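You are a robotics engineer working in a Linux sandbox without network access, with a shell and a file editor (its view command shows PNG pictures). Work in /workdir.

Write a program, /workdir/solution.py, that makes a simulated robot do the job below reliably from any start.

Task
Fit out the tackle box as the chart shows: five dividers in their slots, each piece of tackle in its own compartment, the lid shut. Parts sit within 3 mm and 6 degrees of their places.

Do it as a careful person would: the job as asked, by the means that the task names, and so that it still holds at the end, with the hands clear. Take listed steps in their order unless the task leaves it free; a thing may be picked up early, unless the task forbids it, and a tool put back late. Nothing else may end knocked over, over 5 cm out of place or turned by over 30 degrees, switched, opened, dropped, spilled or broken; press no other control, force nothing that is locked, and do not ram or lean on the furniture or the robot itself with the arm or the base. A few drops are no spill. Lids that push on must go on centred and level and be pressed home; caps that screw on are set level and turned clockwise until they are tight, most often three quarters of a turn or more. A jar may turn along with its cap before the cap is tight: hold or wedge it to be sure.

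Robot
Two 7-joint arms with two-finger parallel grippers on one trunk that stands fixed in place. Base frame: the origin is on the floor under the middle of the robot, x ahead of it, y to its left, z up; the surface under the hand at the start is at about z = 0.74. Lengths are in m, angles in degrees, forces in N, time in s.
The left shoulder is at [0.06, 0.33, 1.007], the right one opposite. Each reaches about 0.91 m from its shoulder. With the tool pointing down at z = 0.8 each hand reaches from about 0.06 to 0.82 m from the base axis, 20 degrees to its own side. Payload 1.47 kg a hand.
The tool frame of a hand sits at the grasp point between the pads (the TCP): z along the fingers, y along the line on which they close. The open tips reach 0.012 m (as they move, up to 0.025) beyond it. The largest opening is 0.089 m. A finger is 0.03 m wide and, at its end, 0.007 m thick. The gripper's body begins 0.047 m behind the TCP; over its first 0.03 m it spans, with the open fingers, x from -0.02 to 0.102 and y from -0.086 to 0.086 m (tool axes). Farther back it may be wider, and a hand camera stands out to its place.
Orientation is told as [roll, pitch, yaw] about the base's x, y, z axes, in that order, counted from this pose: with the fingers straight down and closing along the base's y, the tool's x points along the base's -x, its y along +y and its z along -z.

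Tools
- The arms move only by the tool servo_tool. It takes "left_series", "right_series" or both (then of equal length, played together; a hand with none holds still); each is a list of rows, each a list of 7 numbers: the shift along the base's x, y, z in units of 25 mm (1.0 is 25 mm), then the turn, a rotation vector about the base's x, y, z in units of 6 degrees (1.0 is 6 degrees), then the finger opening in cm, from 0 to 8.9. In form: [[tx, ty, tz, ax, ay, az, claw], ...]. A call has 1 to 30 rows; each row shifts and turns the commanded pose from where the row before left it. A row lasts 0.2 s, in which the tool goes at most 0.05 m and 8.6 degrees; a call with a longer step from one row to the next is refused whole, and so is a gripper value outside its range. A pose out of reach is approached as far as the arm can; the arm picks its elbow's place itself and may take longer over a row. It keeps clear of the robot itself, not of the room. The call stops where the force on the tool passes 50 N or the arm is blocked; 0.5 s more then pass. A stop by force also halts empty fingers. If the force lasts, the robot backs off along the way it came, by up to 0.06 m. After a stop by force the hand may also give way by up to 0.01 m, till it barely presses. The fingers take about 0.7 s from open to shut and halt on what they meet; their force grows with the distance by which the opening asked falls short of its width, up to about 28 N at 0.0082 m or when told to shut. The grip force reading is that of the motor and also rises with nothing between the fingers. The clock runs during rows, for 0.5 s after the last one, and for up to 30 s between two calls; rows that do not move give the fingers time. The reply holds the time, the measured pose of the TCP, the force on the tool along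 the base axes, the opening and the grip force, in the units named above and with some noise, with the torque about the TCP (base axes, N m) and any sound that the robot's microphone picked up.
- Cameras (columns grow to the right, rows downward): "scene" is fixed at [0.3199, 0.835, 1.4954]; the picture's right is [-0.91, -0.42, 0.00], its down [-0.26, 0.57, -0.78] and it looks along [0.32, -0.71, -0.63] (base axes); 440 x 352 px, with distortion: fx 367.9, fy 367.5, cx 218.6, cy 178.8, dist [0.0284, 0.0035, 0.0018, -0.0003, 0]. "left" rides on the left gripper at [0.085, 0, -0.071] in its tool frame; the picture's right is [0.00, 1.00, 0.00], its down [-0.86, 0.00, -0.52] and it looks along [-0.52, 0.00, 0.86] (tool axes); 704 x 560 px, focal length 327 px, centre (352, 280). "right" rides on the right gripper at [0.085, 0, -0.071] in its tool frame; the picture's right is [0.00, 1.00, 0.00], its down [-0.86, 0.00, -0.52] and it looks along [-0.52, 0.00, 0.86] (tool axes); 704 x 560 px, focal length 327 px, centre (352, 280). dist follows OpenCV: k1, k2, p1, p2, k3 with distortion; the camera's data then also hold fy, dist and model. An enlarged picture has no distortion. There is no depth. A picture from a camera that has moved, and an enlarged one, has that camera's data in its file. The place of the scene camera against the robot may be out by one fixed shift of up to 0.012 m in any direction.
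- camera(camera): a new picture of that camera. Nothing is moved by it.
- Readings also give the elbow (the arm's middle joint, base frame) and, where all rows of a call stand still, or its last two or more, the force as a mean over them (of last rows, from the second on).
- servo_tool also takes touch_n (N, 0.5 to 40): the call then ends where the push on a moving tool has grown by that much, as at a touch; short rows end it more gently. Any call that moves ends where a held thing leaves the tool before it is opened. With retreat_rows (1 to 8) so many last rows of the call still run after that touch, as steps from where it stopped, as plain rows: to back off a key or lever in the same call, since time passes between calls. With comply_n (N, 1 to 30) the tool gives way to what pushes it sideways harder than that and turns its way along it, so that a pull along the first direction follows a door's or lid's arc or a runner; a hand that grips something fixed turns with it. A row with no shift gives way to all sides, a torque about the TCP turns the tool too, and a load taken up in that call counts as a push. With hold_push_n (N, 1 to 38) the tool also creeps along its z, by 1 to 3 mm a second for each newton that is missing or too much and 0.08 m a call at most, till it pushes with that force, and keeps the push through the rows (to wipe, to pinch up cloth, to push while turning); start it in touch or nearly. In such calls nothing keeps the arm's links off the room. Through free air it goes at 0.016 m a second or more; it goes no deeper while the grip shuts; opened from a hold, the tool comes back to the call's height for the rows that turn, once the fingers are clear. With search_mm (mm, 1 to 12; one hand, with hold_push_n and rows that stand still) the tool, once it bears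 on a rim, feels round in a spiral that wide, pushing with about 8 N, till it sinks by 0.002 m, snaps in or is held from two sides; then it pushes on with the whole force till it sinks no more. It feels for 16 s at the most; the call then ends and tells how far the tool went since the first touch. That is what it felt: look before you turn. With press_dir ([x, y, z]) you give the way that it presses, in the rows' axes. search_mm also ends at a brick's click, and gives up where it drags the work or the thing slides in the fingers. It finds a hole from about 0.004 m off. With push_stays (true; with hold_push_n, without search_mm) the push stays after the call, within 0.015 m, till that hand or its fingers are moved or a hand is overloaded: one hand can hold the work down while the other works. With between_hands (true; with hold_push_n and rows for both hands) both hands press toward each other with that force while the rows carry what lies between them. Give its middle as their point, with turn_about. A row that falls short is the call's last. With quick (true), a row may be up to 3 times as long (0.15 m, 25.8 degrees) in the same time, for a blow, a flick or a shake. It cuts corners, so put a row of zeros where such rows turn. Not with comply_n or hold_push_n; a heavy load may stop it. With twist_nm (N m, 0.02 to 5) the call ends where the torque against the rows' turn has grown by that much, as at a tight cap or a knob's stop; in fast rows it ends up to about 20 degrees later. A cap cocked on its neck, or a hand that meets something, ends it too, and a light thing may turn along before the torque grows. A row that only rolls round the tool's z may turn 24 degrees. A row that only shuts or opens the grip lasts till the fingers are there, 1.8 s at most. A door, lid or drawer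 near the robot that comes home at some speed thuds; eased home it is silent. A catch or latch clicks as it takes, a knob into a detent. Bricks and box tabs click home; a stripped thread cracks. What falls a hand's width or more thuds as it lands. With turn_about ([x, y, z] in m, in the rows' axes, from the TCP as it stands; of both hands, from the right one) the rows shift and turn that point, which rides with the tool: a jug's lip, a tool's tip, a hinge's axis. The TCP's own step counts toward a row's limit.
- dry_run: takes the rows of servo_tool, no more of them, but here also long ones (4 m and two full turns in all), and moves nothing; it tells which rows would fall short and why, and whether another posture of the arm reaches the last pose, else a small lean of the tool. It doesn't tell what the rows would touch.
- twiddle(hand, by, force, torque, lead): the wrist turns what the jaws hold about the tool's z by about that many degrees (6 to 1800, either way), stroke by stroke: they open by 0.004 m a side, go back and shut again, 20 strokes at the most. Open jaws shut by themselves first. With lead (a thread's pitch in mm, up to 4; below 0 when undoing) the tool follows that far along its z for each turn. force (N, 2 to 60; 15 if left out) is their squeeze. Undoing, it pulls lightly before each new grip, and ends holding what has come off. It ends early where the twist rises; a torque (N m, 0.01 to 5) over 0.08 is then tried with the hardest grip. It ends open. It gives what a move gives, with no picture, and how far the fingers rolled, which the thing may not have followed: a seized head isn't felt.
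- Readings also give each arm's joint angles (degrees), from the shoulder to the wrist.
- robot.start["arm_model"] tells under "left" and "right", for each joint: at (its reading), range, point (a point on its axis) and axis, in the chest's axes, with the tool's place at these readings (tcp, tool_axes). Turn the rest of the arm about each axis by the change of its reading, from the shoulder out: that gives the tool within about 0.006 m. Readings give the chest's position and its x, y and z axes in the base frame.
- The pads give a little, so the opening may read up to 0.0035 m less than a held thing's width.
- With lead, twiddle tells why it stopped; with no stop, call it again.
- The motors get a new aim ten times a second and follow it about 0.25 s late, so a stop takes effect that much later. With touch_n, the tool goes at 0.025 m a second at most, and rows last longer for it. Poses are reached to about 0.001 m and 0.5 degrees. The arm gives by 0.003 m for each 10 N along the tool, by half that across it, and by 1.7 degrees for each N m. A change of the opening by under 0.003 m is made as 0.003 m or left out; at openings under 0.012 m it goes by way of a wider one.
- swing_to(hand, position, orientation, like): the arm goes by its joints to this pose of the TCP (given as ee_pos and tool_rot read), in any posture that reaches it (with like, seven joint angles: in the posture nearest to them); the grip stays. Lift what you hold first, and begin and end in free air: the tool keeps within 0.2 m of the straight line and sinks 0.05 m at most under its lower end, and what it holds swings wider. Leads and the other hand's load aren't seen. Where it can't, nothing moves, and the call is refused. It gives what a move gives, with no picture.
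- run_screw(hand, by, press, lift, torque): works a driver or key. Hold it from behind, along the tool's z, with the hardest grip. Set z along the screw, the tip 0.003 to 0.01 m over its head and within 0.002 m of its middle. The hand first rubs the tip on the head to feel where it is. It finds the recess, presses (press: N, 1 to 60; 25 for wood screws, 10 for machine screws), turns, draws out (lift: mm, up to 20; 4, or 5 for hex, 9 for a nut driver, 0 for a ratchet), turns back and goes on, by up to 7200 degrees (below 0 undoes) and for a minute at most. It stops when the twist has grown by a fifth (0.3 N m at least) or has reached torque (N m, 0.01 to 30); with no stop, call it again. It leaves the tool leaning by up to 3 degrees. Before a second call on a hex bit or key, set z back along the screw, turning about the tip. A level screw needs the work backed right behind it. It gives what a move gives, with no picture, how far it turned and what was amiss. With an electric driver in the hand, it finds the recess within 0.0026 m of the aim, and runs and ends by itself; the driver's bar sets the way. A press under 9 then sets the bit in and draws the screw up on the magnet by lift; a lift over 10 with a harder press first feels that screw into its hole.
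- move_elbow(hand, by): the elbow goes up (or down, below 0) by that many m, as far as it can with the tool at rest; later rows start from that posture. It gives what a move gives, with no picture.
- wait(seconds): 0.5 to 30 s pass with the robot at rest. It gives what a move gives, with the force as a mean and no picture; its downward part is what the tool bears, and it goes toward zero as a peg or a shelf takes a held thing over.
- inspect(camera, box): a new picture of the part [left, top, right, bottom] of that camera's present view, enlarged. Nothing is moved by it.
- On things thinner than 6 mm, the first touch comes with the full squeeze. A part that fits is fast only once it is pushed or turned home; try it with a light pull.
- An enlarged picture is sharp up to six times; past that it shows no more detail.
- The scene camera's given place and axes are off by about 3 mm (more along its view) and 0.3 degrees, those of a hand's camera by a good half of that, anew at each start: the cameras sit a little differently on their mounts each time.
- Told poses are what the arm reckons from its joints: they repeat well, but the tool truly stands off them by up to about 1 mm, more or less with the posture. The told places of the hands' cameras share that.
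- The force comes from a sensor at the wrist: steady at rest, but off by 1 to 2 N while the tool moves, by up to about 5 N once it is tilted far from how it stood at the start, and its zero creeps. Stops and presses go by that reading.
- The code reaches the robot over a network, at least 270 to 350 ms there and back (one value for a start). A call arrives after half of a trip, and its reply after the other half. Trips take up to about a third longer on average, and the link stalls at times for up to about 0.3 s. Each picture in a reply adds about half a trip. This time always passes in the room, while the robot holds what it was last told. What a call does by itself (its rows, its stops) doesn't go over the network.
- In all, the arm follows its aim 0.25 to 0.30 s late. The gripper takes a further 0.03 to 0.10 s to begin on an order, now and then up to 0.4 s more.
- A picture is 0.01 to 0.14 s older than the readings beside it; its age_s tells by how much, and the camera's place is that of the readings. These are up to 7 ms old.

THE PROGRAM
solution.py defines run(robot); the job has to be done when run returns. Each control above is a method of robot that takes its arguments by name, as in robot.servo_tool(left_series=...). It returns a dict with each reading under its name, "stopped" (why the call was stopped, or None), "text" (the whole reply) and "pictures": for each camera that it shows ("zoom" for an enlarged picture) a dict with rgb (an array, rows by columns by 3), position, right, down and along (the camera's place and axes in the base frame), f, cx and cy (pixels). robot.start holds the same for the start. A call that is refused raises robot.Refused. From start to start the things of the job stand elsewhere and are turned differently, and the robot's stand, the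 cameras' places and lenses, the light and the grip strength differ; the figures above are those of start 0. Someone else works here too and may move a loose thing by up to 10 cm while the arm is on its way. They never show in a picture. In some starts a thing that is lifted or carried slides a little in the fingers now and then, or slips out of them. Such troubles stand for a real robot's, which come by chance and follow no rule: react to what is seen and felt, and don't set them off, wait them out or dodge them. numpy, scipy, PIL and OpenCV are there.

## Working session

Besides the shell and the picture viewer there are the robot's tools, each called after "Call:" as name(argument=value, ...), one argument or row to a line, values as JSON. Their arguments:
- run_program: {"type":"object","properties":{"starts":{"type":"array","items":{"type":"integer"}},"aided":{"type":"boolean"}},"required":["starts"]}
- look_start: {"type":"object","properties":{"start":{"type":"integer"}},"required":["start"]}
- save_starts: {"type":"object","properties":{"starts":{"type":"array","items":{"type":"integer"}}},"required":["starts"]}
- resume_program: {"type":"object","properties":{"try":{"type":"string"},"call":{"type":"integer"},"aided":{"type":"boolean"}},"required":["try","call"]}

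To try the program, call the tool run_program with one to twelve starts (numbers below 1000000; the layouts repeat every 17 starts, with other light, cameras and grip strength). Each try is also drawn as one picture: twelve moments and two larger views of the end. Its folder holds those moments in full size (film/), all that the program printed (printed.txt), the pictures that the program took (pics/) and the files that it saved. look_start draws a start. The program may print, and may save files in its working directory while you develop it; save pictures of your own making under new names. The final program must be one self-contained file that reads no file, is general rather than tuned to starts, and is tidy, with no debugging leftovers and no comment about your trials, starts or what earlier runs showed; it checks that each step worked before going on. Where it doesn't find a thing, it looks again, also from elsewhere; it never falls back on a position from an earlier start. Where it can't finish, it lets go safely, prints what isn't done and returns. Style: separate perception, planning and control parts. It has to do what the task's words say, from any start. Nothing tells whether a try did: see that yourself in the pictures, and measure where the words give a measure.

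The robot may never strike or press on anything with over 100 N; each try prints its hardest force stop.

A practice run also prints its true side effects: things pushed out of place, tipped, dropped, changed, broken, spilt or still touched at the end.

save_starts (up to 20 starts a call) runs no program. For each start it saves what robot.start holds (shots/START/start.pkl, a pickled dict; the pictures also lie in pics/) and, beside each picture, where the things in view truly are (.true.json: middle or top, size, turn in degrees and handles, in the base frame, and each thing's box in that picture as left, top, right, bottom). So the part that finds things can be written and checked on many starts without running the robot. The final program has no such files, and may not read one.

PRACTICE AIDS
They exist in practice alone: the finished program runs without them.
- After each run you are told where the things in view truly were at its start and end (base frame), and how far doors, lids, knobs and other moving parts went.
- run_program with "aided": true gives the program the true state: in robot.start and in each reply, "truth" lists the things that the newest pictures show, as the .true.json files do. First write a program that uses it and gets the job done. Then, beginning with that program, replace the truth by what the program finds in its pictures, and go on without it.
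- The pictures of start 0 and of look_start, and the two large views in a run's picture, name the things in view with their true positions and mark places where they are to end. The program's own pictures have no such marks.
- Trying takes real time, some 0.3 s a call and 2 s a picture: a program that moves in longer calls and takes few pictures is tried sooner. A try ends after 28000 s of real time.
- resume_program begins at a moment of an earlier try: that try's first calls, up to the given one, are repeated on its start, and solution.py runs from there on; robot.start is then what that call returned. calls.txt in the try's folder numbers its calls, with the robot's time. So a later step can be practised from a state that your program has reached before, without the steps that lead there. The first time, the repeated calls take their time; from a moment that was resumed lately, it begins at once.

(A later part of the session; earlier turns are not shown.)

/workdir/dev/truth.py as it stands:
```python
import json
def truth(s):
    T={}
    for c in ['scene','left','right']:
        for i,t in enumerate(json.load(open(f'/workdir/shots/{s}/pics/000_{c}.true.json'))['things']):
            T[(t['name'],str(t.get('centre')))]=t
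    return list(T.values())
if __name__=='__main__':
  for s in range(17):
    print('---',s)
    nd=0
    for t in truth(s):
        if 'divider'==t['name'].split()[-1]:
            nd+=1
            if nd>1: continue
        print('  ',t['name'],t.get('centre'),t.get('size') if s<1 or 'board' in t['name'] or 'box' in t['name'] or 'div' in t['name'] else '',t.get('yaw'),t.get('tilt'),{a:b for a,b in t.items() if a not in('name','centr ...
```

View /workdir/dev/a.png

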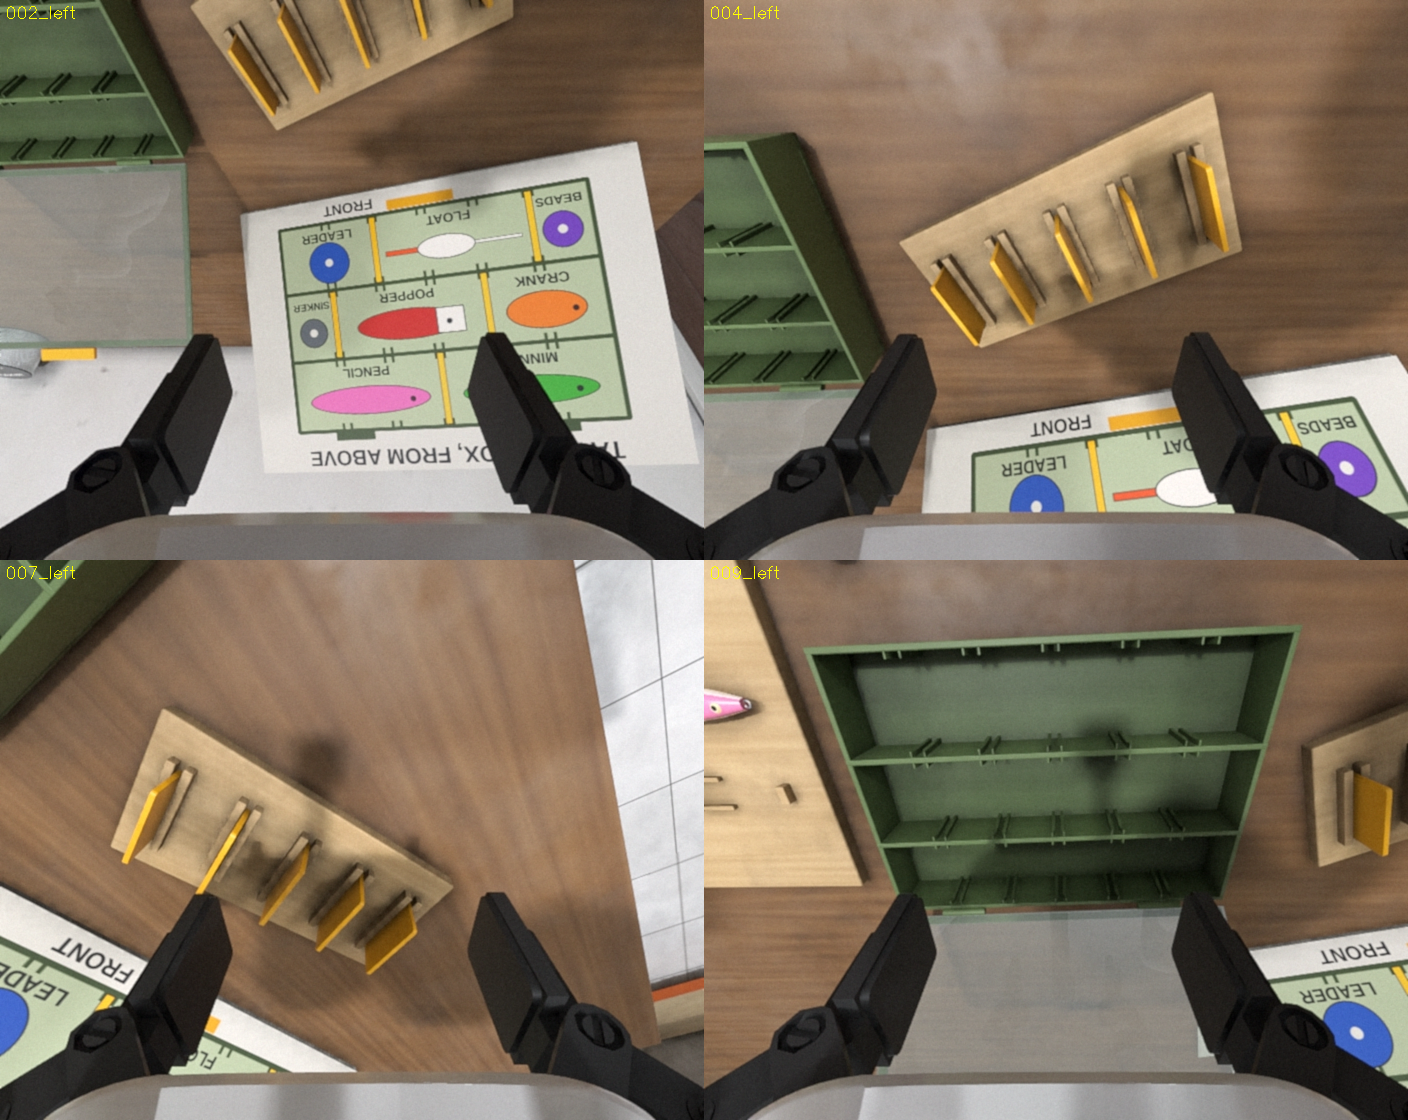

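View /workdir/dev/b.png

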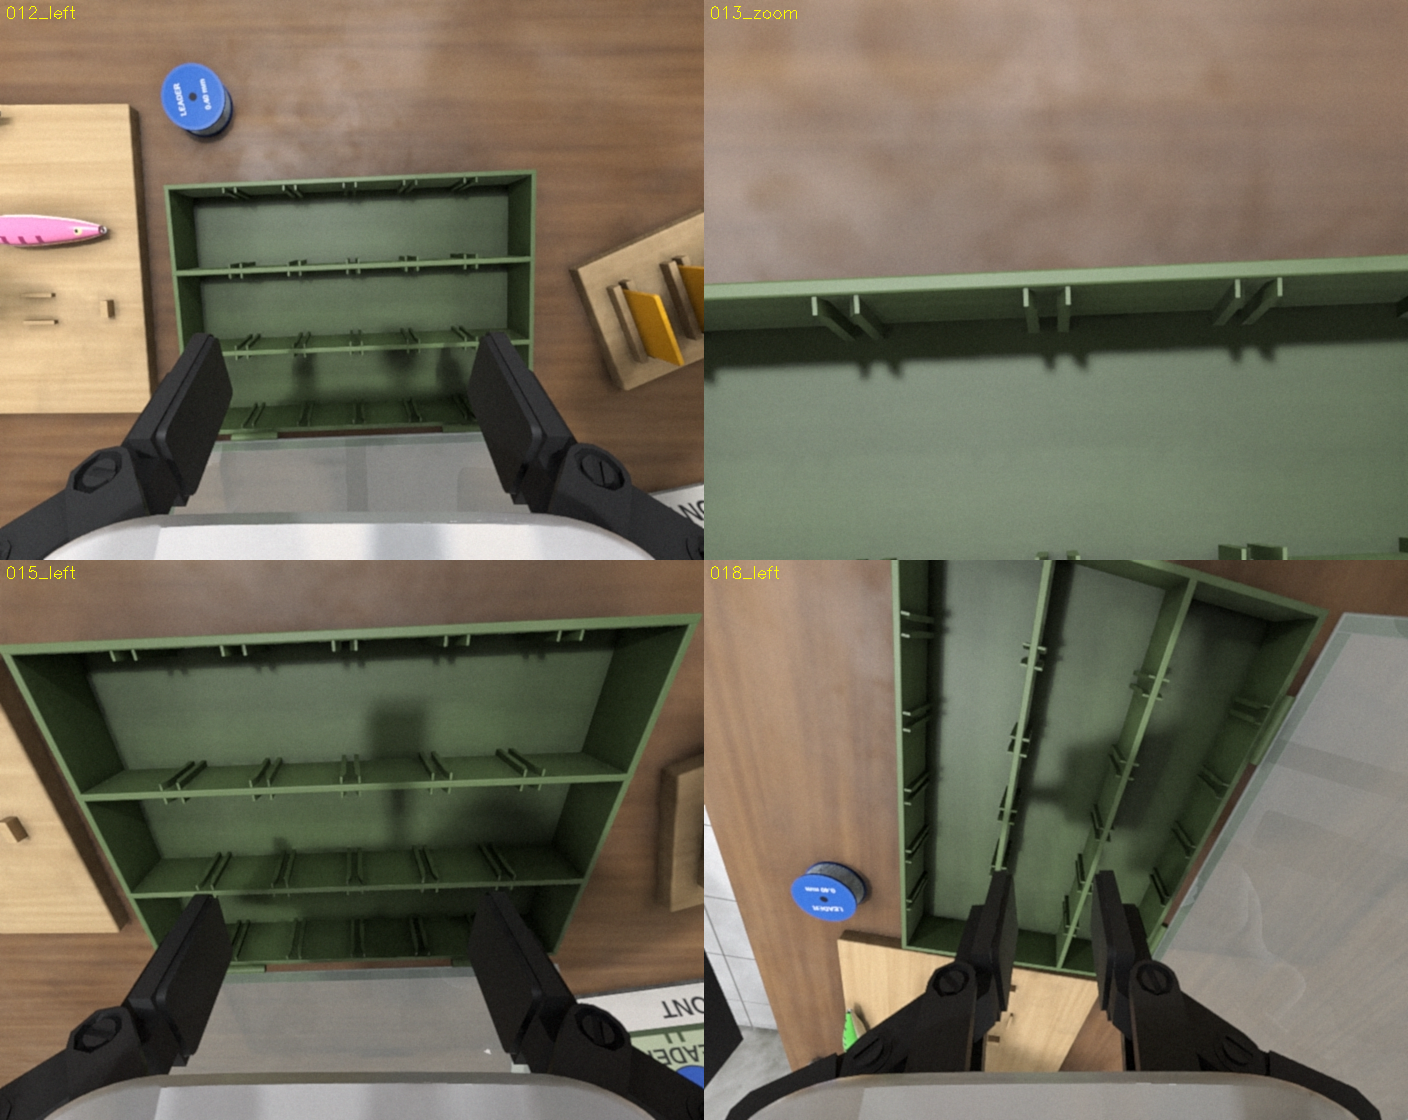

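View /workdir/dev/c.png

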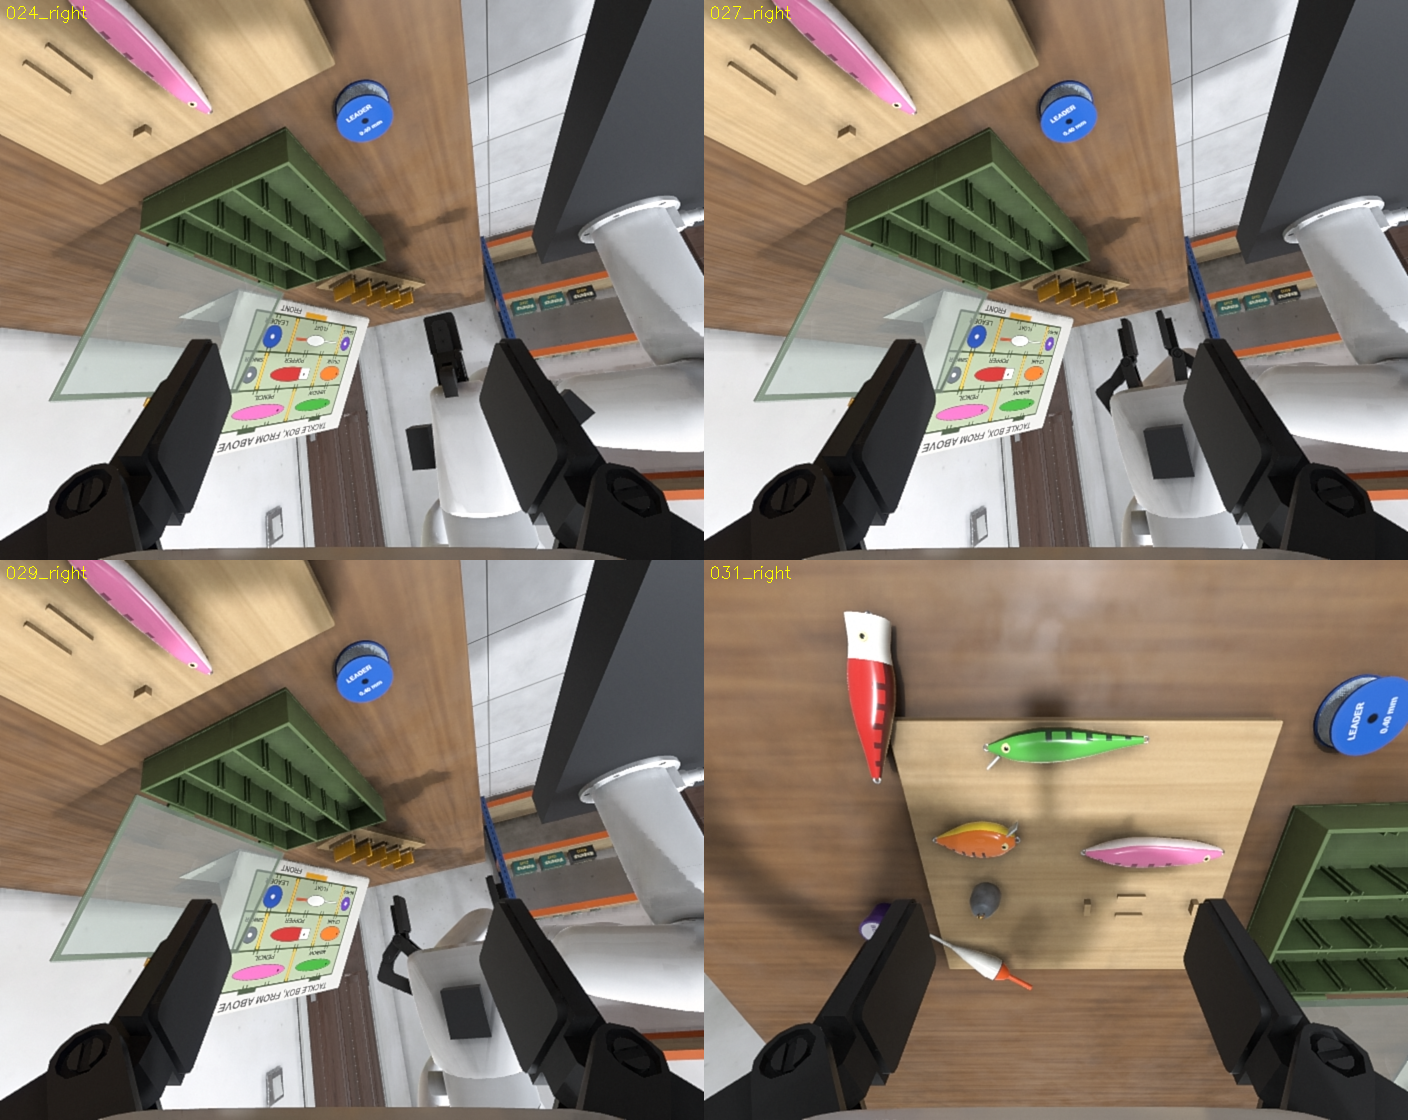

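```bash
cd /workdir; cat > dev/vis.py <<'E'
import numpy as np, cv2, pickle, json
def load(path):
    if path.endswith('.pkl'):
        r=pickle.load(open(path,'rb')); return list(r['pictures'].values())[0]
    d=json.load(open(path[:-4]+'.json')); d={k:(np.array(v) if isinstance(v,list) else v) for k,v in d.items()}
    d['rgb']=cv2.imread(path[:-4]+'.png')[:,:,::-1].copy(); return d
def proj(p,X):
    M=np.array([p['right'],p['down'],p['along']]); c=(np.asarray(X)-p['position'])@M.T
    return np.stack([p['f']*c[...,0]/c[...,2]+p['cx'],p['f']*c[...,1]/c[...,2]+p['cy']],-1)
def rect(p,c,yaw,z,w,h,res):
    u,v=np.meshgrid((np.arange(int(w/res))+.5)*res-w/2,(np.arange(int(h/res))+.5)*res-h/2)
    a=np.radians(yaw); X=np.stack([c[0]+u*np.cos(a)+v*np.sin(a),c[1]+u*np.sin(a)-v*np.cos(a),np.full_like(u,z)],-1)
    q=(proj(p,X)-0.5).astype(np.float32)
    return cv2.remap(p['rgb'],q[...,0],q[...,1],cv2.INTER_CUBIC)
def save(n,im): cv2.imwrite(n,np.ascontiguousarray(im[:,:,::-1]))
E
python3 - <<'E'
import sys; sys.path.insert(0,'dev')
from vis import *
ims=[]
for n in ['box3','box2']:
    p=load(f'runs/003_start5/{n}.pkl')
    im=rect(p,[0.492,0.032],-88,0.776,0.26,0.19,0.0002)
    im=np.clip(im*1.5,0,255).astype(np.uint8)
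    for k in range(-12,13):
        cv2.line(im,(650+k*50,0),(650+k*50,12),(255,255,0),1)
    for k in range(-9,10):
        cv2.line(im,(0,475+k*50),(12,475+k*50),(255,255,0),1)
    ims.append(im)
save('dev/a.png',ims[0])
E
```

```text
(no output)
```

View /workdir/dev/a.png

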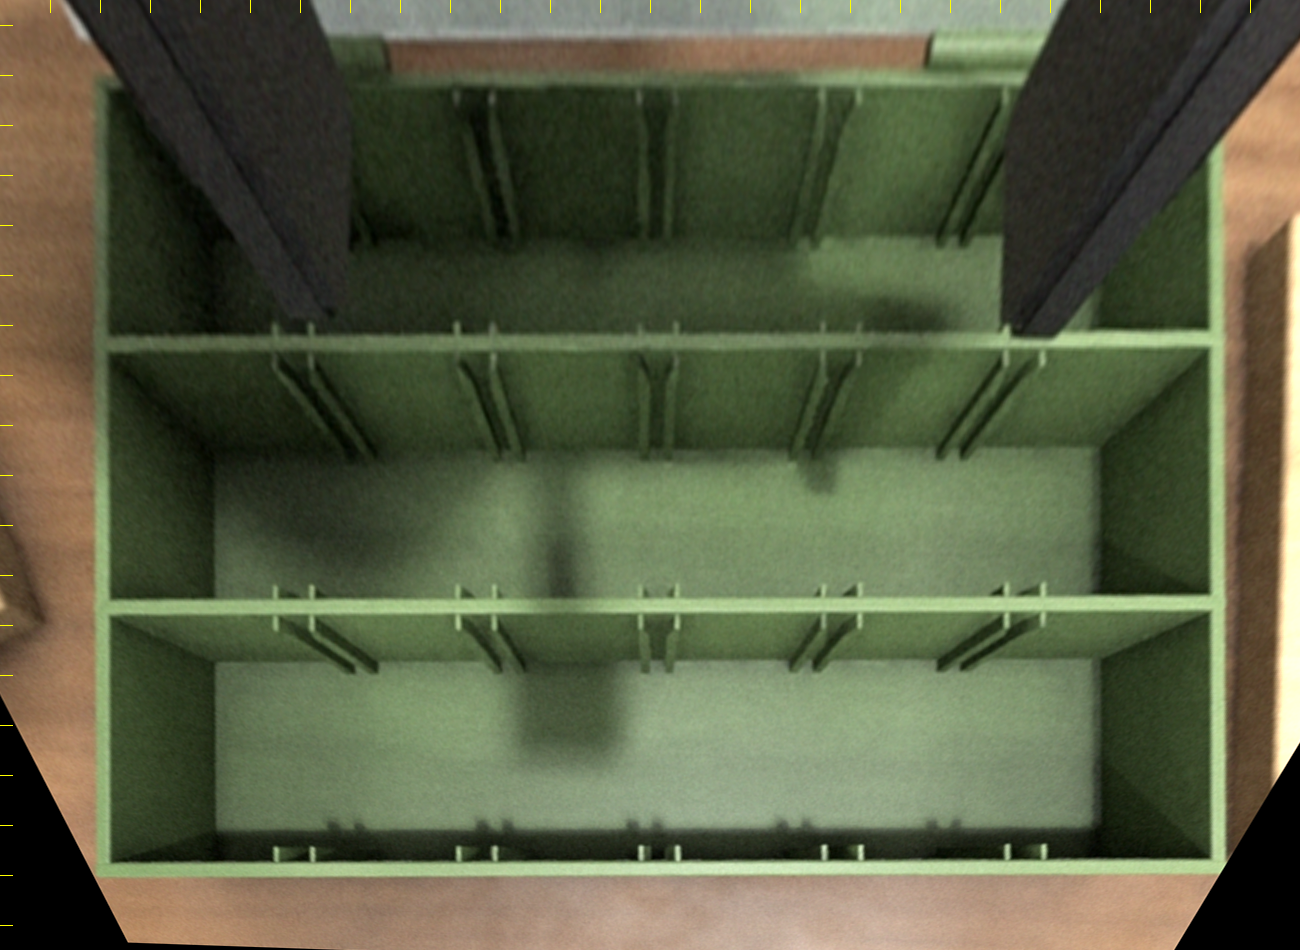

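```bash
cd /workdir; cat > dev/colstat.py <<'E'
import sys; sys.path.insert(0,'dev')
from vis import *
from truth import truth
import collections
S=collections.defaultdict(list)
for s in range(17):
    T=truth(s)
    for cam in ['left','right']:
        p=load(f'shots/{s}/pics/000_{cam}.png')
        im=cv2.GaussianBlur(p['rgb'],(0,0),0.8)
        def col(X):
            q=proj(p,X)
            if 3<q[0]<700 and 3<q[1]<325: return im[int(q[1]),int(q[0])].astype(float)
        tb=np.median(im[200:330].reshape(-1,3),0)
        for t in T:
            c=np.array(t['centre'])
            if t['name']=='tackle box lid': continue
            if 'board' in t['name']: c=c+[0.0,0.02 ,0.002]
            if t['name']=='tackle box': c=c+[0.0,0.02,-0.01]
            v=col(c)
            if v is not None: S[t['name']].append(v)
        b=[t for t in T if t['name']=='tackle box'][0]
        for d in [(-0.12,0.1),(-0.12,-0.3)]:
            v=col([b['centre'][0]+d[0],b['centre'][1]+d[1],0.74])
            if v is not None: S['table'].append(v)
for k,v in S.items():
    v=np.array(v); hsv=cv2.cvtColor((v[None]/255).astype(np.float32),cv2.COLOR_RGB2HSV)[0]
    print(k,len(v),'H',np.percentile(hsv[:,0],[0,10,50,90,100]).round(),'S',np.percentile(hsv[:,1],[0,10,50,90,100]).round(2),'V',np.percentile(hsv[:,2],[0,10,50,90,100]).round(2))
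E
python3 dev/colstat.py
cat > dev/ba0.py <<'E'
import sys; sys.path.insert(0,'dev')
from vis import *
from scipy.spatial.transform import Rotation as Rot
from scipy.optimize import least_squares
from scipy.ndimage import map_coordinates, gaussian_filter1d
# free camera pose for each picture against the nominal box
def bands():
    P=[];N=[]
    for x in [-.081,-.027,.027,.081]:
        for k in range(6):
            for o in (-.008,.008):
                P.append([x,(k-2.5)*.03767+o,0]);N.append([1,0,0])
    for y in [-.1145,.1145]:
        for k in (-1,0,1):
            for o in (-.015,0,.015):
                P.append([k*.054+o,y,0]);N.append([0,1,0])
    return np.array(P),np.array(N,float)
P,N=bands(); Tn=N[:,[1,0,2]]
def world(X,b): return X@Rot.from_euler('z',b[3]).as_matrix().T+b[:3]
def measure(p,b,rng):
    F=p['rgb'][...,1]-0.35*p['rgb'][...,0].astype(float)
    d=np.arange(-rng-.003,rng+.00301,.0001)
    X=P[:,None,None]+N[:,None,None]*d[None,:,None,None]+Tn[:,None,None]*np.linspace(-.004,.004,9)[None,None,:,None]
    q=proj(p,world(X,b))-.5
    prof=map_coordinates(F,[q[...,1],q[...,0]],order=1,cval=np.nan).mean(2)
    g=gaussian_filter1d(prof,2,axis=1,order=1)
    S=g[:,15:-45]-g[:,45:-15]; dd=d[30:-30]
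    ok=np.isfinite(S).all(1); S=np.nan_to_num(S)
    i=S.argmax(1); ok&=(i>0)&(i<len(dd)-1)&(S.max(1)>1)
    X=P+N*dd[i][:,None]
    return ok,proj(p,world(X,b))
def back(p,q,b):
    r=((q[:,0]-p['cx'])/p['f'])[:,None]*p['right']+((q[:,1]-p['cy'])/p['f'])[:,None]*p['down']+p['along']
    X=p['position']+r*((b[2]-p['position'][2])/r[:,2])[:,None]
    return (X-b[:3])@Rot.from_euler('z',b[3]).as_matrix()
for n in ['box1','box2','box3','box4','box5']:
    p=load(f'runs/003_start5/{n}.pkl'); b=np.array([.492,.032,.774,np.radians(2)])
    for rng in (.005,.003,.001,.001):
        ok,q=measure(p,b,rng)
        f=lambda b:(((back(p,q,b)-P)*N).sum(1))[ok]*1000
        b=least_squares(f,b,loss='cauchy',f_scale=.3,x_scale=.001).x
    r=f(b); print(n,b[:3].round(4),np.degrees(b[3]).round(2),ok.sum(),np.median(abs(r)).round(3),[round(np.median(r[(np.abs(P[ok,0]-x)<1e-4)&(N[ok,0]>0)]),2) for x in [-.081,-.027,.027,.081]])
E
python3 dev/ba0.py
```

```text
tackle box 28 H [ 74.  78.  85.  93. 109.] S [0.25 0.27 0.33 0.39 0.51] V [0.23 0.26 0.32 0.38 0.41]
green minnow lure 23 H [100. 105. 109. 116. 120.] S [0.26 0.33 0.54 0.59 0.61] V [0.4  0.51 0.69 0.83 0.95]
pink pencil lure 29 H [315. 324. 337. 344. 349.] S [0.18 0.28 0.42 0.47 0.51] V [0.6  0.69 0.91 0.99 1.  ]
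bell sinker 16 H [ 30.  32.  81. 227. 345.] S [0.01 0.02 0.06 0.17 0.19] V [0.2  0.27 0.35 0.44 0.47]
tackle board 20 H [30. 32. 35. 38. 41.] S [0.32 0.36 0.4  0.48 0.5 ] V [0.5  0.59 0.65 0.76 0.8 ]
table 48 H [ 24.  26.  29.  37. 115.] S [0.28 0.34 0.42 0.52 0.56] V [0.18 0.27 0.51 0.69 0.93]
orange crank lure 21 H [21. 22. 24. 27. 29.] S [0.62 0.65 0.79 0.84 0.86] V [0.56 0.68 0.83 0.98 1.  ]
red popper lure 14 H [0. 1. 3. 4. 4.] S [0.5  0.57 0.71 0.76 0.78] V [0.47 0.63 0.81 0.92 0.95]
purple bead tub 22 H [  6. 208. 265. 300. 317.] S [0.   0.03 0.08 0.49 0.54] V [0.27 0.53 0.78 0.99 1.  ]
yellow divider 96 H [33. 34. 36. 39. 42.] S [0.67 0.75 0.87 0.93 0.98] V [0.23 0.29 0.36 0.54 0.82]
divider board 11 H [31. 32. 36. 38. 38.] S [0.37 0.42 0.52 0.95 0.95] V [0.25 0.25 0.31 0.38 0.69]
blue leader spool 15 H [217. 218. 220. 222. 222.] S [0.17 0.32 0.6  0.64 0.69] V [0.39 0.44 0.64 0.8  0.97]
white float 14 H [  0.  33.  52.  97. 140.] S [0.   0.02 0.06 0.12 0.15] V [0.55 0.65 0.84 0.94 0.99]
box1 [0.4942 0.0299 0.7728] 2.16 62 0.016 [np.float64(0.0), np.float64(-0.1), np.float64(0.1), np.float64(-0.01)]
box2 [0.4926 0.0303 0.772 ] 2.2 54 0.095 [np.float64(-0.1), np.float64(0.09), np.float64(-0.01), np.float64(-0.0)]
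box3 [0.4944 0.0301 0.7727] 2.22 60 0.08 [np.float64(-0.01), np.float64(-0.1), np.float64(0.05), np.float64(0.05)]
box4 [0.4914 0.029  0.7725] 2.08 47 0.099 [np.float64(-0.09), np.float64(0.01), np.float64(0.15), np.float64(-0.1)]
box5 [0.4939 0.0303 0.7723] 2.14 47 0.023 [np.float64(-0.01), np.float64(0.07), np.float64(-0.05), np.float64(-0.12)]
```

```bash
mkdir -p /workdir/src && cd /workdir && cat > src/a_head.py <<'E'
"""Fits out a tackle box as its chart shows: dividers, then tackle, then the lid.

The file has five parts: geometry, the models of the things, perception, planning, control, and the job itself.
Lengths are in metres and angles in degrees.
"""
from dataclasses import dataclass, field, replace

import cv2
import numpy as np
from scipy import ndimage
from scipy.optimize import least_squares
from scipy.spatial.transform import Rotation

# ======================================================================================================================
# Geometry
# ======================================================================================================================

UP = np.array([0.0, 0.0, 1.0])
FINGERS_DOWN = np.diag([-1.0, 1.0, -1.0])


def turn(vector):
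    """The rotation matrix of a rotation vector."""
    return Rotation.from_rotvec(vector, degrees=True).as_matrix()


def turn_vector(matrix):
    return Rotation.from_matrix(matrix).as_rotvec(degrees=True)


def spin(yaw):
    return turn(UP * yaw)


def unit(vector):
    return np.asarray(vector, float) / np.linalg.norm(vector)


def wrap(angle, period=360.0):
    return (angle + period / 2) % period - period / 2


def heading(vector):
    return float(np.degrees(np.arctan2(vector[1], vector[0])))


def swing(source, target):
    """The shortest rotation vector that takes one direction to another."""
    axis = np.cross(source, target)
    sine = np.linalg.norm(axis)
    return axis / max(sine, 1e-12) * np.degrees(np.arctan2(sine, np.dot(source, target)))


def grid(*axes):
    return np.stack(np.meshgrid(*axes, indexing="ij"), -1).reshape(-1, len(axes))


@dataclass(frozen=True, eq=False)
class Pose:
    """A frame: its origin p and the matrix R whose columns are its axes."""
    p: np.ndarray = field(default_factory=lambda: np.zeros(3))
    R: np.ndarray = field(default_factory=lambda: np.eye(3))

    def __matmul__(self, other):
        return Pose(self.p + self.R @ other.p, self.R @ other.R)

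    def inverse(self):
        return Pose(-self.R.T @ self.p, self.R.T)

    def apply(self, points):
        return np.asarray(points, float) @ self.R.T + self.p

    def local(self, points):
        return (np.asarray(points, float) - self.p) @ self.R

    def shifted(self, vector):
        return Pose(self.p + vector, self.R)

    def raised(self, height):
        return self.shifted(UP * height)

    def at_height(self, z):
        return self.raised(z - self.p[2])

    @property
    def yaw(self):
        return heading(self.R[:, 0])


def level_pose(x, y, z, yaw):
    return Pose(np.array([x, y, z], float), spin(yaw))


def tool_pose(position, yaw=0.0, pitch=0.0, roll=0.0):
    """A tool pose with the fingers down; a positive pitch swings the finger tips toward the hand camera's side."""
    return Pose(np.array(position, float), spin(yaw) @ turn([0, pitch, 0]) @ turn([roll, 0, 0]) @ FINGERS_DOWN)


def lean_and_yaw(matrix):
    """Splits a tool's orientation into a yaw of the upright tool and a lean (a rotation vector) after it."""
    lean = swing(-UP, matrix[:, 2])
    return lean, heading((turn(-lean) @ matrix @ FINGERS_DOWN)[:, 0])

E
cat > src/b_models.py <<'E'

# ======================================================================================================================
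# Models of the things and of the hand
# ======================================================================================================================

TABLE_Z = 0.74

# The box's frame lies in the middle of its rim, x toward the hinge and y to the left.
BOX_HALF = np.array([0.0825, 0.116])
BOX_HEIGHT = 0.036
WALL = 0.003
LANES, SLOTS = 3, 5
LANE_PITCH = (2 * BOX_HALF[0] - WALL) / LANES
SLOT_PITCH = 2 * (BOX_HALF[1] - WALL) / (SLOTS + 1)
RIM_Z = TABLE_Z + BOX_HEIGHT


def lane_x(lane):
    """Lanes count from the front."""
    return (lane - (LANES - 1) / 2) * LANE_PITCH


def slot_y(slot):
    """Slots count from 1 at the left; 0 and SLOTS + 1 are the end walls."""
    return ((SLOTS + 1) / 2 - slot) * SLOT_PITCH

E
cat > src/c_view.py <<'E'

# ======================================================================================================================
# Perception
# ======================================================================================================================

class View:
    """A hand camera's picture with the camera's pose, corrected for the error of its mount."""

    def __init__(self, picture, mount_error=Pose(), tool=None, gap=None):
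        axes = np.column_stack([picture["right"], picture["down"], picture["along"]])
        self.told = Pose(np.array(picture["position"], float), Rotation.from_matrix(axes).as_matrix())
        self.camera = self.told @ mount_error
        self.focal = float(picture["f"])
        self.centre = np.array([picture["cx"], picture["cy"]], float) - 0.5
        self.rgb = np.asarray(picture["rgb"], np.float32) / 255
        self.hue, self.sat, self.val = cv2.split(cv2.cvtColor(cv2.GaussianBlur(self.rgb, (0, 0), 0.8),
                                                              cv2.COLOR_RGB2HSV))
        self.tool, self.gap = tool, gap

    def project(self, points):
        local = self.camera.local(points)
        return local[..., :2] / np.maximum(local[..., 2:], 1e-3) * self.focal + self.centre

    def rays(self, pixels):
        flat = (np.asarray(pixels, float) - self.centre) / self.focal
        return np.concatenate([flat, np.ones_like(flat[..., :1])], -1) @ self.camera.R.T

    def on_level(self, pixels, z):
        rays = self.rays(pixels)
        return self.camera.p + rays * (z - self.camera.p[2]) / np.minimum(rays[..., 2:], -1e-3)

    def sample(self, image, points, outside=0.0):
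        """The image's values where the points appear."""
        pixels = self.project(points)
        return ndimage.map_coordinates(np.asarray(image, np.float32), [pixels[..., 1], pixels[..., 0]], order=1,
                                       cval=outside)

    def colour(self, hue, sat=(0, 1), val=(0, 1)):
        """The mask of pixels within the given ranges."""
        return (((self.hue - hue[0]) % 360 <= hue[1] - hue[0]) & (self.sat >= sat[0]) & (self.sat <= sat[1])
                & (self.val >= val[0]) & (self.val <= val[1]))

E
cat > src/d_box.py <<'E'

# ---- The box ---------------------------------------------------------------------------------------------------------

def rim_stations():
    """Points on the middle lines of the walls' tops, clear of the ribs, and the directions across those lines."""
    long_walls = grid(lane_x(np.arange(LANES + 1) - 0.5), slot_y(np.arange(SLOTS + 1) + 0.5), [-0.008, 0.008])
    end_walls = grid(lane_x(np.arange(LANES)), np.array([-1, 1]) * (BOX_HALF[1] - WALL / 2), [-0.016, 0, 0.016])
    points = [(x, y + along, 0) for x, y, along in long_walls] + [(x + along, y, 0) for x, y, along in end_walls]
    across = [(1, 0, 0)] * len(long_walls) + [(0, 1, 0)] * len(end_walls)
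    return np.array(points, float), np.array(across, float)


RIM_POINTS, RIM_ACROSS = rim_stations()


def box_green(view):
    return view.colour((60, 170), (0.12, 0.75), (0.08, 1))


def rim_brightness(view):
    """An image in which the walls' tops stand out from both the walls' sides and the wood around."""
    return view.rgb[..., 1] - 0.45 * view.rgb[..., 0]


def search_box(view, middle, reach, yaws, cell=0.0015):
    """The pose near a given middle at which the pattern of the walls' tops fits the picture best."""
    brightness, green = np.log(np.maximum(rim_brightness(view), 0.02)), box_green(view)
    steps = np.arange(-reach - 0.13, reach + 0.13, cell)
    plane = np.pad(grid(steps, steps), ((0, 0), (0, 1))).reshape(len(steps), len(steps), 3)
    wall, size = round(WALL / cell), np.round(2 * BOX_HALF / cell).astype(int)
    best = (-np.inf, None)
    for yaw in yaws:
        points = level_pose(*middle[:2], RIM_Z, yaw).apply(plane)
        level, inside = view.sample(brightness, points), view.sample(green, points)
        score = 0.15 * ndimage.uniform_filter(inside, size)
        for axis, walls in enumerate((np.unique(RIM_POINTS[RIM_ACROSS[:, k] > 0, k]) for k in (0, 1))):
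            ridge = level - (np.roll(level, wall, axis) + np.roll(level, -wall, axis)) / 2
            lines = ndimage.uniform_filter1d(np.clip(ridge, -0.3, 0.3) * inside, size[1 - axis], 1 - axis)
            score = score + sum(np.roll(lines, -round(offset / cell), axis) for offset in walls) / len(walls)
        score[np.abs(plane).max(-1) > reach] = -np.inf
        index = np.unravel_index(score.argmax(), score.shape)
        if score[index] > best[0]:
            best = (score[index], Pose(points[index], spin(yaw)))
    return best[1]


def measure_rim(view, box, reach):
    """Which rim stations are found within reach of where they are expected, and at which pixels."""
    step, half = 0.0001, round(WALL / 2 / 0.0001)
    offsets = np.arange(-reach - WALL, reach + WALL + step / 2, step)
    along = RIM_ACROSS[:, [1, 0, 2]]
    points = (RIM_POINTS[:, None, None] + RIM_ACROSS[:, None, None] * offsets[:, None, None]
              + along[:, None, None] * np.linspace(-0.004, 0.004, 7)[:, None])
    profile = view.sample(rim_brightness(view), box.apply(points), np.nan).mean(2)
    slope = ndimage.gaussian_filter1d(profile, 2, axis=1, order=1)
    response = np.nan_to_num(slope[:, half:-3 * half] - slope[:, 3 * half:-half])
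    peak = response.argmax(1)
    found = box.apply(RIM_POINTS + RIM_ACROSS * offsets[2 * half + peak][:, None])
    good = (peak > 0) & (peak < response.shape[1] - 1) & (response.max(1) > 0.002) & np.isfinite(profile).all(1)
    return good & (view.sample(box_green(view), found) > 0.5), view.project(found)


def rim_misfit(view, box, good, pixels):
    """How far, in mm, the found stations lie off the walls of a box at that pose."""
    return 1000 * ((box.local(view.on_level(pixels, box.p[2])) - RIM_POINTS) * RIM_ACROSS).sum(1)[good]


def fit_box(view, guess):
    """The box's pose refined from a close guess, or None where too little of the rim agrees."""
    values = np.array([*guess.p * 1000, guess.yaw])

    def pose(v):
        return level_pose(*v[:3] / 1000, v[3])

    for reach in (0.004, 0.002, 0.001):
        good, pixels = measure_rim(view, pose(values), reach)
        if good.sum() < 12:
            return None
        values = least_squares(lambda v: np.append(rim_misfit(view, pose(v), good, pixels), (v[2] - RIM_Z * 1000) / 10),
                               values, loss="cauchy", f_scale=reach * 250).x
    agree = RIM_POINTS[good][np.abs(rim_misfit(view, pose(values), good, pixels)) < 0.5]
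    at_ends = np.abs(agree[:, 1]) > BOX_HALF[1] - WALL
    if len(agree) < 22 or at_ends.sum() < 3 or len(np.unique(agree[~at_ends, 0])) < 3:
        return None
    return pose(values)


def find_box(view):
    """The box's pose from the whole picture, or None."""
    mask = cv2.morphologyEx((box_green(view) & (view.sat > 0.2)).astype(np.uint8), cv2.MORPH_OPEN, np.ones((7, 7)))
    _, _, stats, middles = cv2.connectedComponentsWithStats(mask)
    for index in 1 + np.argsort(-stats[1:, cv2.CC_STAT_AREA])[:2]:
        rough = search_box(view, view.on_level(middles[index], RIM_Z - 0.01), 0.09, np.arange(-45, 46, 2.0))
        box = fit_box(view, rough)
        if box is not None:
            return box
    return None


def calibrate_mount(views, boxes):
    """The camera's mount error that makes several views of the box agree, and the box's pose."""
    measured = [measure_rim(view, box, 0.001) for view, box in zip(views, boxes)]

    def unpack(v):
        return Pose(v[:3] / 1000, turn(v[3:6])), level_pose(v[6] / 1000, v[7] / 1000, RIM_Z, v[8])

    def misfit(v):
        error, box = unpack(v)
        for view in views:
            view.camera = view.told @ error
        parts = [rim_misfit(view, box, *found) for view, found in zip(views, measured)]
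        return np.concatenate(parts + [v[:3] / 10, v[3:6] * 2])

    start = np.array([0, 0, 0, 0, 0, 0, *boxes[0].p[:2] * 1000, boxes[0].yaw])
    rough = least_squares(misfit, start, loss="soft_l1", f_scale=0.5).x
    return unpack(least_squares(misfit, rough, loss="cauchy", f_scale=0.4).x)

E
cat > dev/build.sh <<'E'
#!/bin/bash
# build.sh [extra files]: library -> dev/lib.py ; library + extra -> solution.py
cd /workdir; cat src/*.py > dev/lib.py
if [ "$1" == "lib" ]; then exit; fi
cat src/*.py "$@" > solution.py
E
chmod +x dev/build.sh; dev/build.sh lib
cat > dev/t_box.py <<'E'
import sys,time; sys.path.insert(0,'dev')
from vis import load
from truth import truth
from lib import *
for s in range(17):
    b=[t for t in truth(s) if t['name']=='tackle box'][0]
    for cam in ['left','right']:
        v=View(load(f'shots/{s}/pics/000_{cam}.png')); t=time.time()
        B=find_box(v)
        print(s,cam,None if B is None else ((B.p-[*b['centre'][:2],RIM_Z])*1000).round(1),B and round(B.yaw-90-b['yaw'],1),round(time.time()-t,1))
vs=[View(load(f'runs/003_start5/box{i}.pkl')) for i in range(1,6)]
bs=[find_box(v) for v in vs]
e,B=calibrate_mount(vs,bs); print(e.p,turn_vector(e.R),B.p,B.yaw)
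for v in vs:
    b=fit_box(v,B); print(b.p.round(4),b.yaw)
E
python3 dev/t_box.py
```

```text
0 left [-1.9 -1.3  0.2] -0.2 0.7
0 right [ 5.1 -0.7 -3. ] -0.8 0.6
1 left [ 3.6 -0.8 -1.9] 0.3 0.7
1 right [ 4.   0.1 -2. ] 0.4 0.7
2 left [ 1.  -0.9  0.5] -0.5 0.7
2 right [-1.   2.3  1.3] 0.1 0.7
3 left [-0.2  1.4  0.4] -0.2 0.7
3 right [ 1.2 -2.7  2.5] -0.5 0.6
4 left [-1.4  1.  -1.8] 0.0 0.7
4 right [2.5 1.7 1.8] 0.1 0.6
5 left [ 2.6 -2.5 -3.5] 0.2 0.7
5 right [-1.1  2.2  2.6] -0.2 0.6
6 left [-3.2  0.2  0.3] -0.3 0.6
6 right [ 1.6 -1.6  3. ] -0.3 0.7
7 left [ 3.5 -0.3 -2. ] 0.6 0.7
7 right [-0.5  0.7  1.7] 0.6 0.7
8 left [-2.1  2.  -2.3] -0.5 0.7
8 right [-1.4  2.4 -3.2] -0.3 0.7
9 left [ 2.5 -1.  -2.3] -0.0 0.7
9 right [-0.6  1.4 -4.3] 0.2 0.7
10 left [-0.3  1.5 -0.9] -0.3 0.7
10 right [-3.5  0.6 -1.6] -0.3 0.6
11 left [-1.4 -2.4  0.2] -0.1 0.7
11 right [-0.8 -0.5  1.1] -0.1 0.7
12 left [ 1.6 -0.7  0. ] -0.0 0.7
12 right [-1.1  0.5  1.2] -0.1 0.7
13 left [-3.2 -1.7  2.3] 0.3 0.7
13 right [-0.4  0.8 -1.7] 0.4 0.7
14 left [-0.4 -2.7  0.1] -0.3 0.7
14 right None None 1.3
15 left None None 1.3
15 right [-0.  -0.8 -1.2] 0.1 0.6
16 left [-0.5 -1.  -2.2] -0.3 0.7
16 right [-2.2  3.7  3.1] 0.2 0.6
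[ 0.00121399 -0.000637   -0.00404742] [-0.14821893  0.00032079  0.20735776] [0.49206602 0.03140944 0.776     ] 1.971497053378925
[0.492  0.0313 0.7762] 1.9651166812246925
[0.4921 0.0315 0.776 ] 1.9965244021947586
[0.4921 0.0315 0.7761] 2.011842015646707
[0.492  0.0314 0.7759] 1.903930995387545
[0.4916 0.0314 0.776 ] 1.9021984253282858
```

```bash
cd /workdir && cat > src/m_control.py <<'E'

# ======================================================================================================================
# Control
# ======================================================================================================================

ROW_SHIFT, ROW_TURN, MAX_ROWS = 0.025, 6.0, 30
WIDE_OPEN = 0.0888


class Rig:
    """The robot with its latest readings."""

    def __init__(self, robot):
        self.robot = robot
        self.readings = dict(robot.start)

    def call(self, control, **arguments):
        reply = getattr(self.robot, control)(**arguments)
        self.readings.update(reply)
        return reply


class Hand:
    """One arm with its gripper and camera."""

    def __init__(self, rig, side):
        self.rig, self.side = rig, side
        self.sign = 1 if side == "left" else -1
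        self.shoulder = np.array(rig.readings["arm_model"][side]["point"][0]) + rig.readings["chest position"]
        self.mount_error = Pose()
        self.asked_gap = WIDE_OPEN

    def reading(self, name):
        return self.rig.readings[f"{self.side}_{name}"]

    @property
    def pose(self):
        angles = Rotation.from_euler("xyz", self.reading("tool_rot"), degrees=True)
        return Pose(np.array(self.reading("ee_pos"), float), angles.as_matrix() @ FINGERS_DOWN)

    @property
    def gap(self):
        return float(self.reading("finger_gap"))

    @property
    def force(self):
        return np.array(self.reading("ft_force"), float)

    def wound_yaw(self, pose):
        """The tool's yaw counted within the one turn that the last joint allows."""
        middle = heading(pose.p - self.shoulder) + 180 * self.sign
        return middle + wrap(lean_and_yaw(pose.R)[1] - middle)

    def look(self):
        reply = self.rig.call("camera", camera=self.side)
        return View(reply["pictures"][self.side], self.mount_error, self.pose, self.gap)

    def rows(self, start, goal, gap, step, turn_step=8.0):
        (lean_0, yaw_0), (lean_1, yaw_1) = lean_and_yaw(start.R), lean_and_yaw(goal.R)
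        yaw_1 = yaw_0 + wrap(yaw_1 - yaw_0)
        angle = np.hypot(np.linalg.norm(lean_1 - lean_0), yaw_1 - yaw_0)
        count = int(np.ceil(max(np.linalg.norm(goal.p - start.p) / step, angle / turn_step, 1)))
        turns = [turn(lean_0 + t * (lean_1 - lean_0)) @ spin(yaw_0 + t * (yaw_1 - yaw_0))
                 for t in np.linspace(0, 1, count + 1)]
        shift = (goal.p - start.p) / count / ROW_SHIFT
        return [[*map(float, shift), *map(float, turn_vector(b @ a.T) / ROW_TURN), 100 * float(gap)]
                for a, b in zip(turns, turns[1:])]

    def play(self, rows, **options):
        for first in range(0, len(rows), MAX_ROWS):
            reply = self.rig.call("servo_tool", **{f"{self.side}_series": rows[first:first + MAX_ROWS]}, **options)
            if reply["stopped"]:
                return reply["stopped"]
        return None

    def move(self, *goals, gap=None, step=0.04, **options):
        self.asked_gap = self.asked_gap if gap is None else gap
        path = [self.pose, *goals]
        return self.play([row for a, b in zip(path, path[1:]) for row in self.rows(a, b, self.asked_gap, step)],
                         **options)

    def grip(self, gap):
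        self.asked_gap = gap
        return self.play([[0, 0, 0, 0, 0, 0, 100 * float(gap)]])

E
cat > dev/util.py <<'E'

def T(rig,name):
    return [t for t in rig.readings['truth'] if name in t['name']]
def show(h,tag=''):
    r=h.rig.readings
    print(tag,h.side,r[h.side+'_ee_pos'],r[h.side+'_tool_rot'],'F',r[h.side+'_ft_force'],'gap',h.gap,r[h.side+'_grip_force'],'stop',r['stopped'],'j',r[h.side+'_joint angles'],[l for l in r['text'].split('\n') if not l.startswith(('left','right','chest','t:'))])
E
cat > dev/e1.py <<'E'
def run(robot):
    rig=Rig(robot); L=Hand(rig,'left'); R=Hand(rig,'right')
    box=find_box(View(robot.start['pictures']['left']))
    R.move(tool_pose([.4,-.4,1.05],-30))
    views=[]
    for yaw,pitch in ((0,0),(60,10),(130,0)):
        L.move(tool_pose(box.apply([-0.01,0,0.17]),yaw,pitch)); show(L)
        views.append(L.look())
    L.mount_error,box=calibrate_mount(views,[fit_box(v,search_box(v,box.p,0.015,[box.yaw])) for v in views])
    print(L.mount_error.p,turn_vector(L.mount_error.R),box.p,box.yaw)
    L.move(tool_pose(box.apply([-0.01,0,0.1]),box.yaw)); show(L)
    for i in range(3):
        L.grip(0.02); show(L,'zero rows')
    print(robot.dry_run(left_series=[[12,-8,0,0,0,0,2],[-12,8,0,0,0,-20,2],[0,0,0,0,0,20,2]]))
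    print(robot.dry_run(left_series=[[1,-1,0,0,0,0,2],[-1,1,0,0,0,2,2]]))
    def look():
        v=L.look(); b=fit_box(v,search_box(v,box.p,0.015,box.yaw+np.arange(-4,5,1.))); return b
    box=look(); print(box.p,box.yaw)
    # finger thickness at several depths: push the right end wall / left end wall
    g=L.gap; ext=0.055*np.cos(np.arcsin((g/2-.009)/.055))-.0299
    for k,depth in enumerate((0.008,0.016,0.022,0.027,0.031)):
        s=1 if k%2 else -1
        z=ext-depth
        L.move(tool_pose(box.apply([0,s*0.075,0.05]),box.yaw),tool_pose(box.apply([0,s*0.075,z]),box.yaw),step=0.01,touch_n=8); show(L,'in')
        L.move(tool_pose(box.apply([0,s*(0.113-g/2-0.004),z]),box.yaw),step=0.004,touch_n=10); show(L,'pushed')
        y=box.local(L.pose.p); 
        pp=L.pose.p.copy()
        L.move(tool_pose(box.apply([0,s*0.075,z]),box.yaw),tool_pose(box.apply([-0.01,0,0.1]),box.yaw),step=0.02)
        new=look(); print('depth',depth,'tcp',y,'box moved',box.local(new.p),new.yaw-box.yaw,'thick',0.113-abs(new.local(pp)[1])-g/2); box=new
    # lid
    hinge=box.apply([0.0845,0,0.001])
    def lidp(a,r,off=0):
        a=np.radians(a); return box.apply([0.0845-r*np.cos(a)+off*np.sin(a),0,0.001+r*np.sin(a)+off*np.cos(a)])
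    L.move(tool_pose(lidp(125,0.17,0.02)+[0,0,0.06],box.yaw,0),gap=0.0); show(L); L.look()
    L.move(tool_pose(lidp(125,0.17,0.03)+[0,0,0.0],box.yaw,0),step=0.01,touch_n=5); show(L); L.look()
    for a in (115,105,95,85,75,60):
        L.move(tool_pose(lidp(a,0.15,0.015)+[0,0,0.022],box.yaw,0),step=0.01,touch_n=8); show(L,a); rig.call('camera',camera='scene');print(T(rig,'lid'))
E
dev/build.sh dev/util.py dev/e1.py
```

```text
(no output)
```

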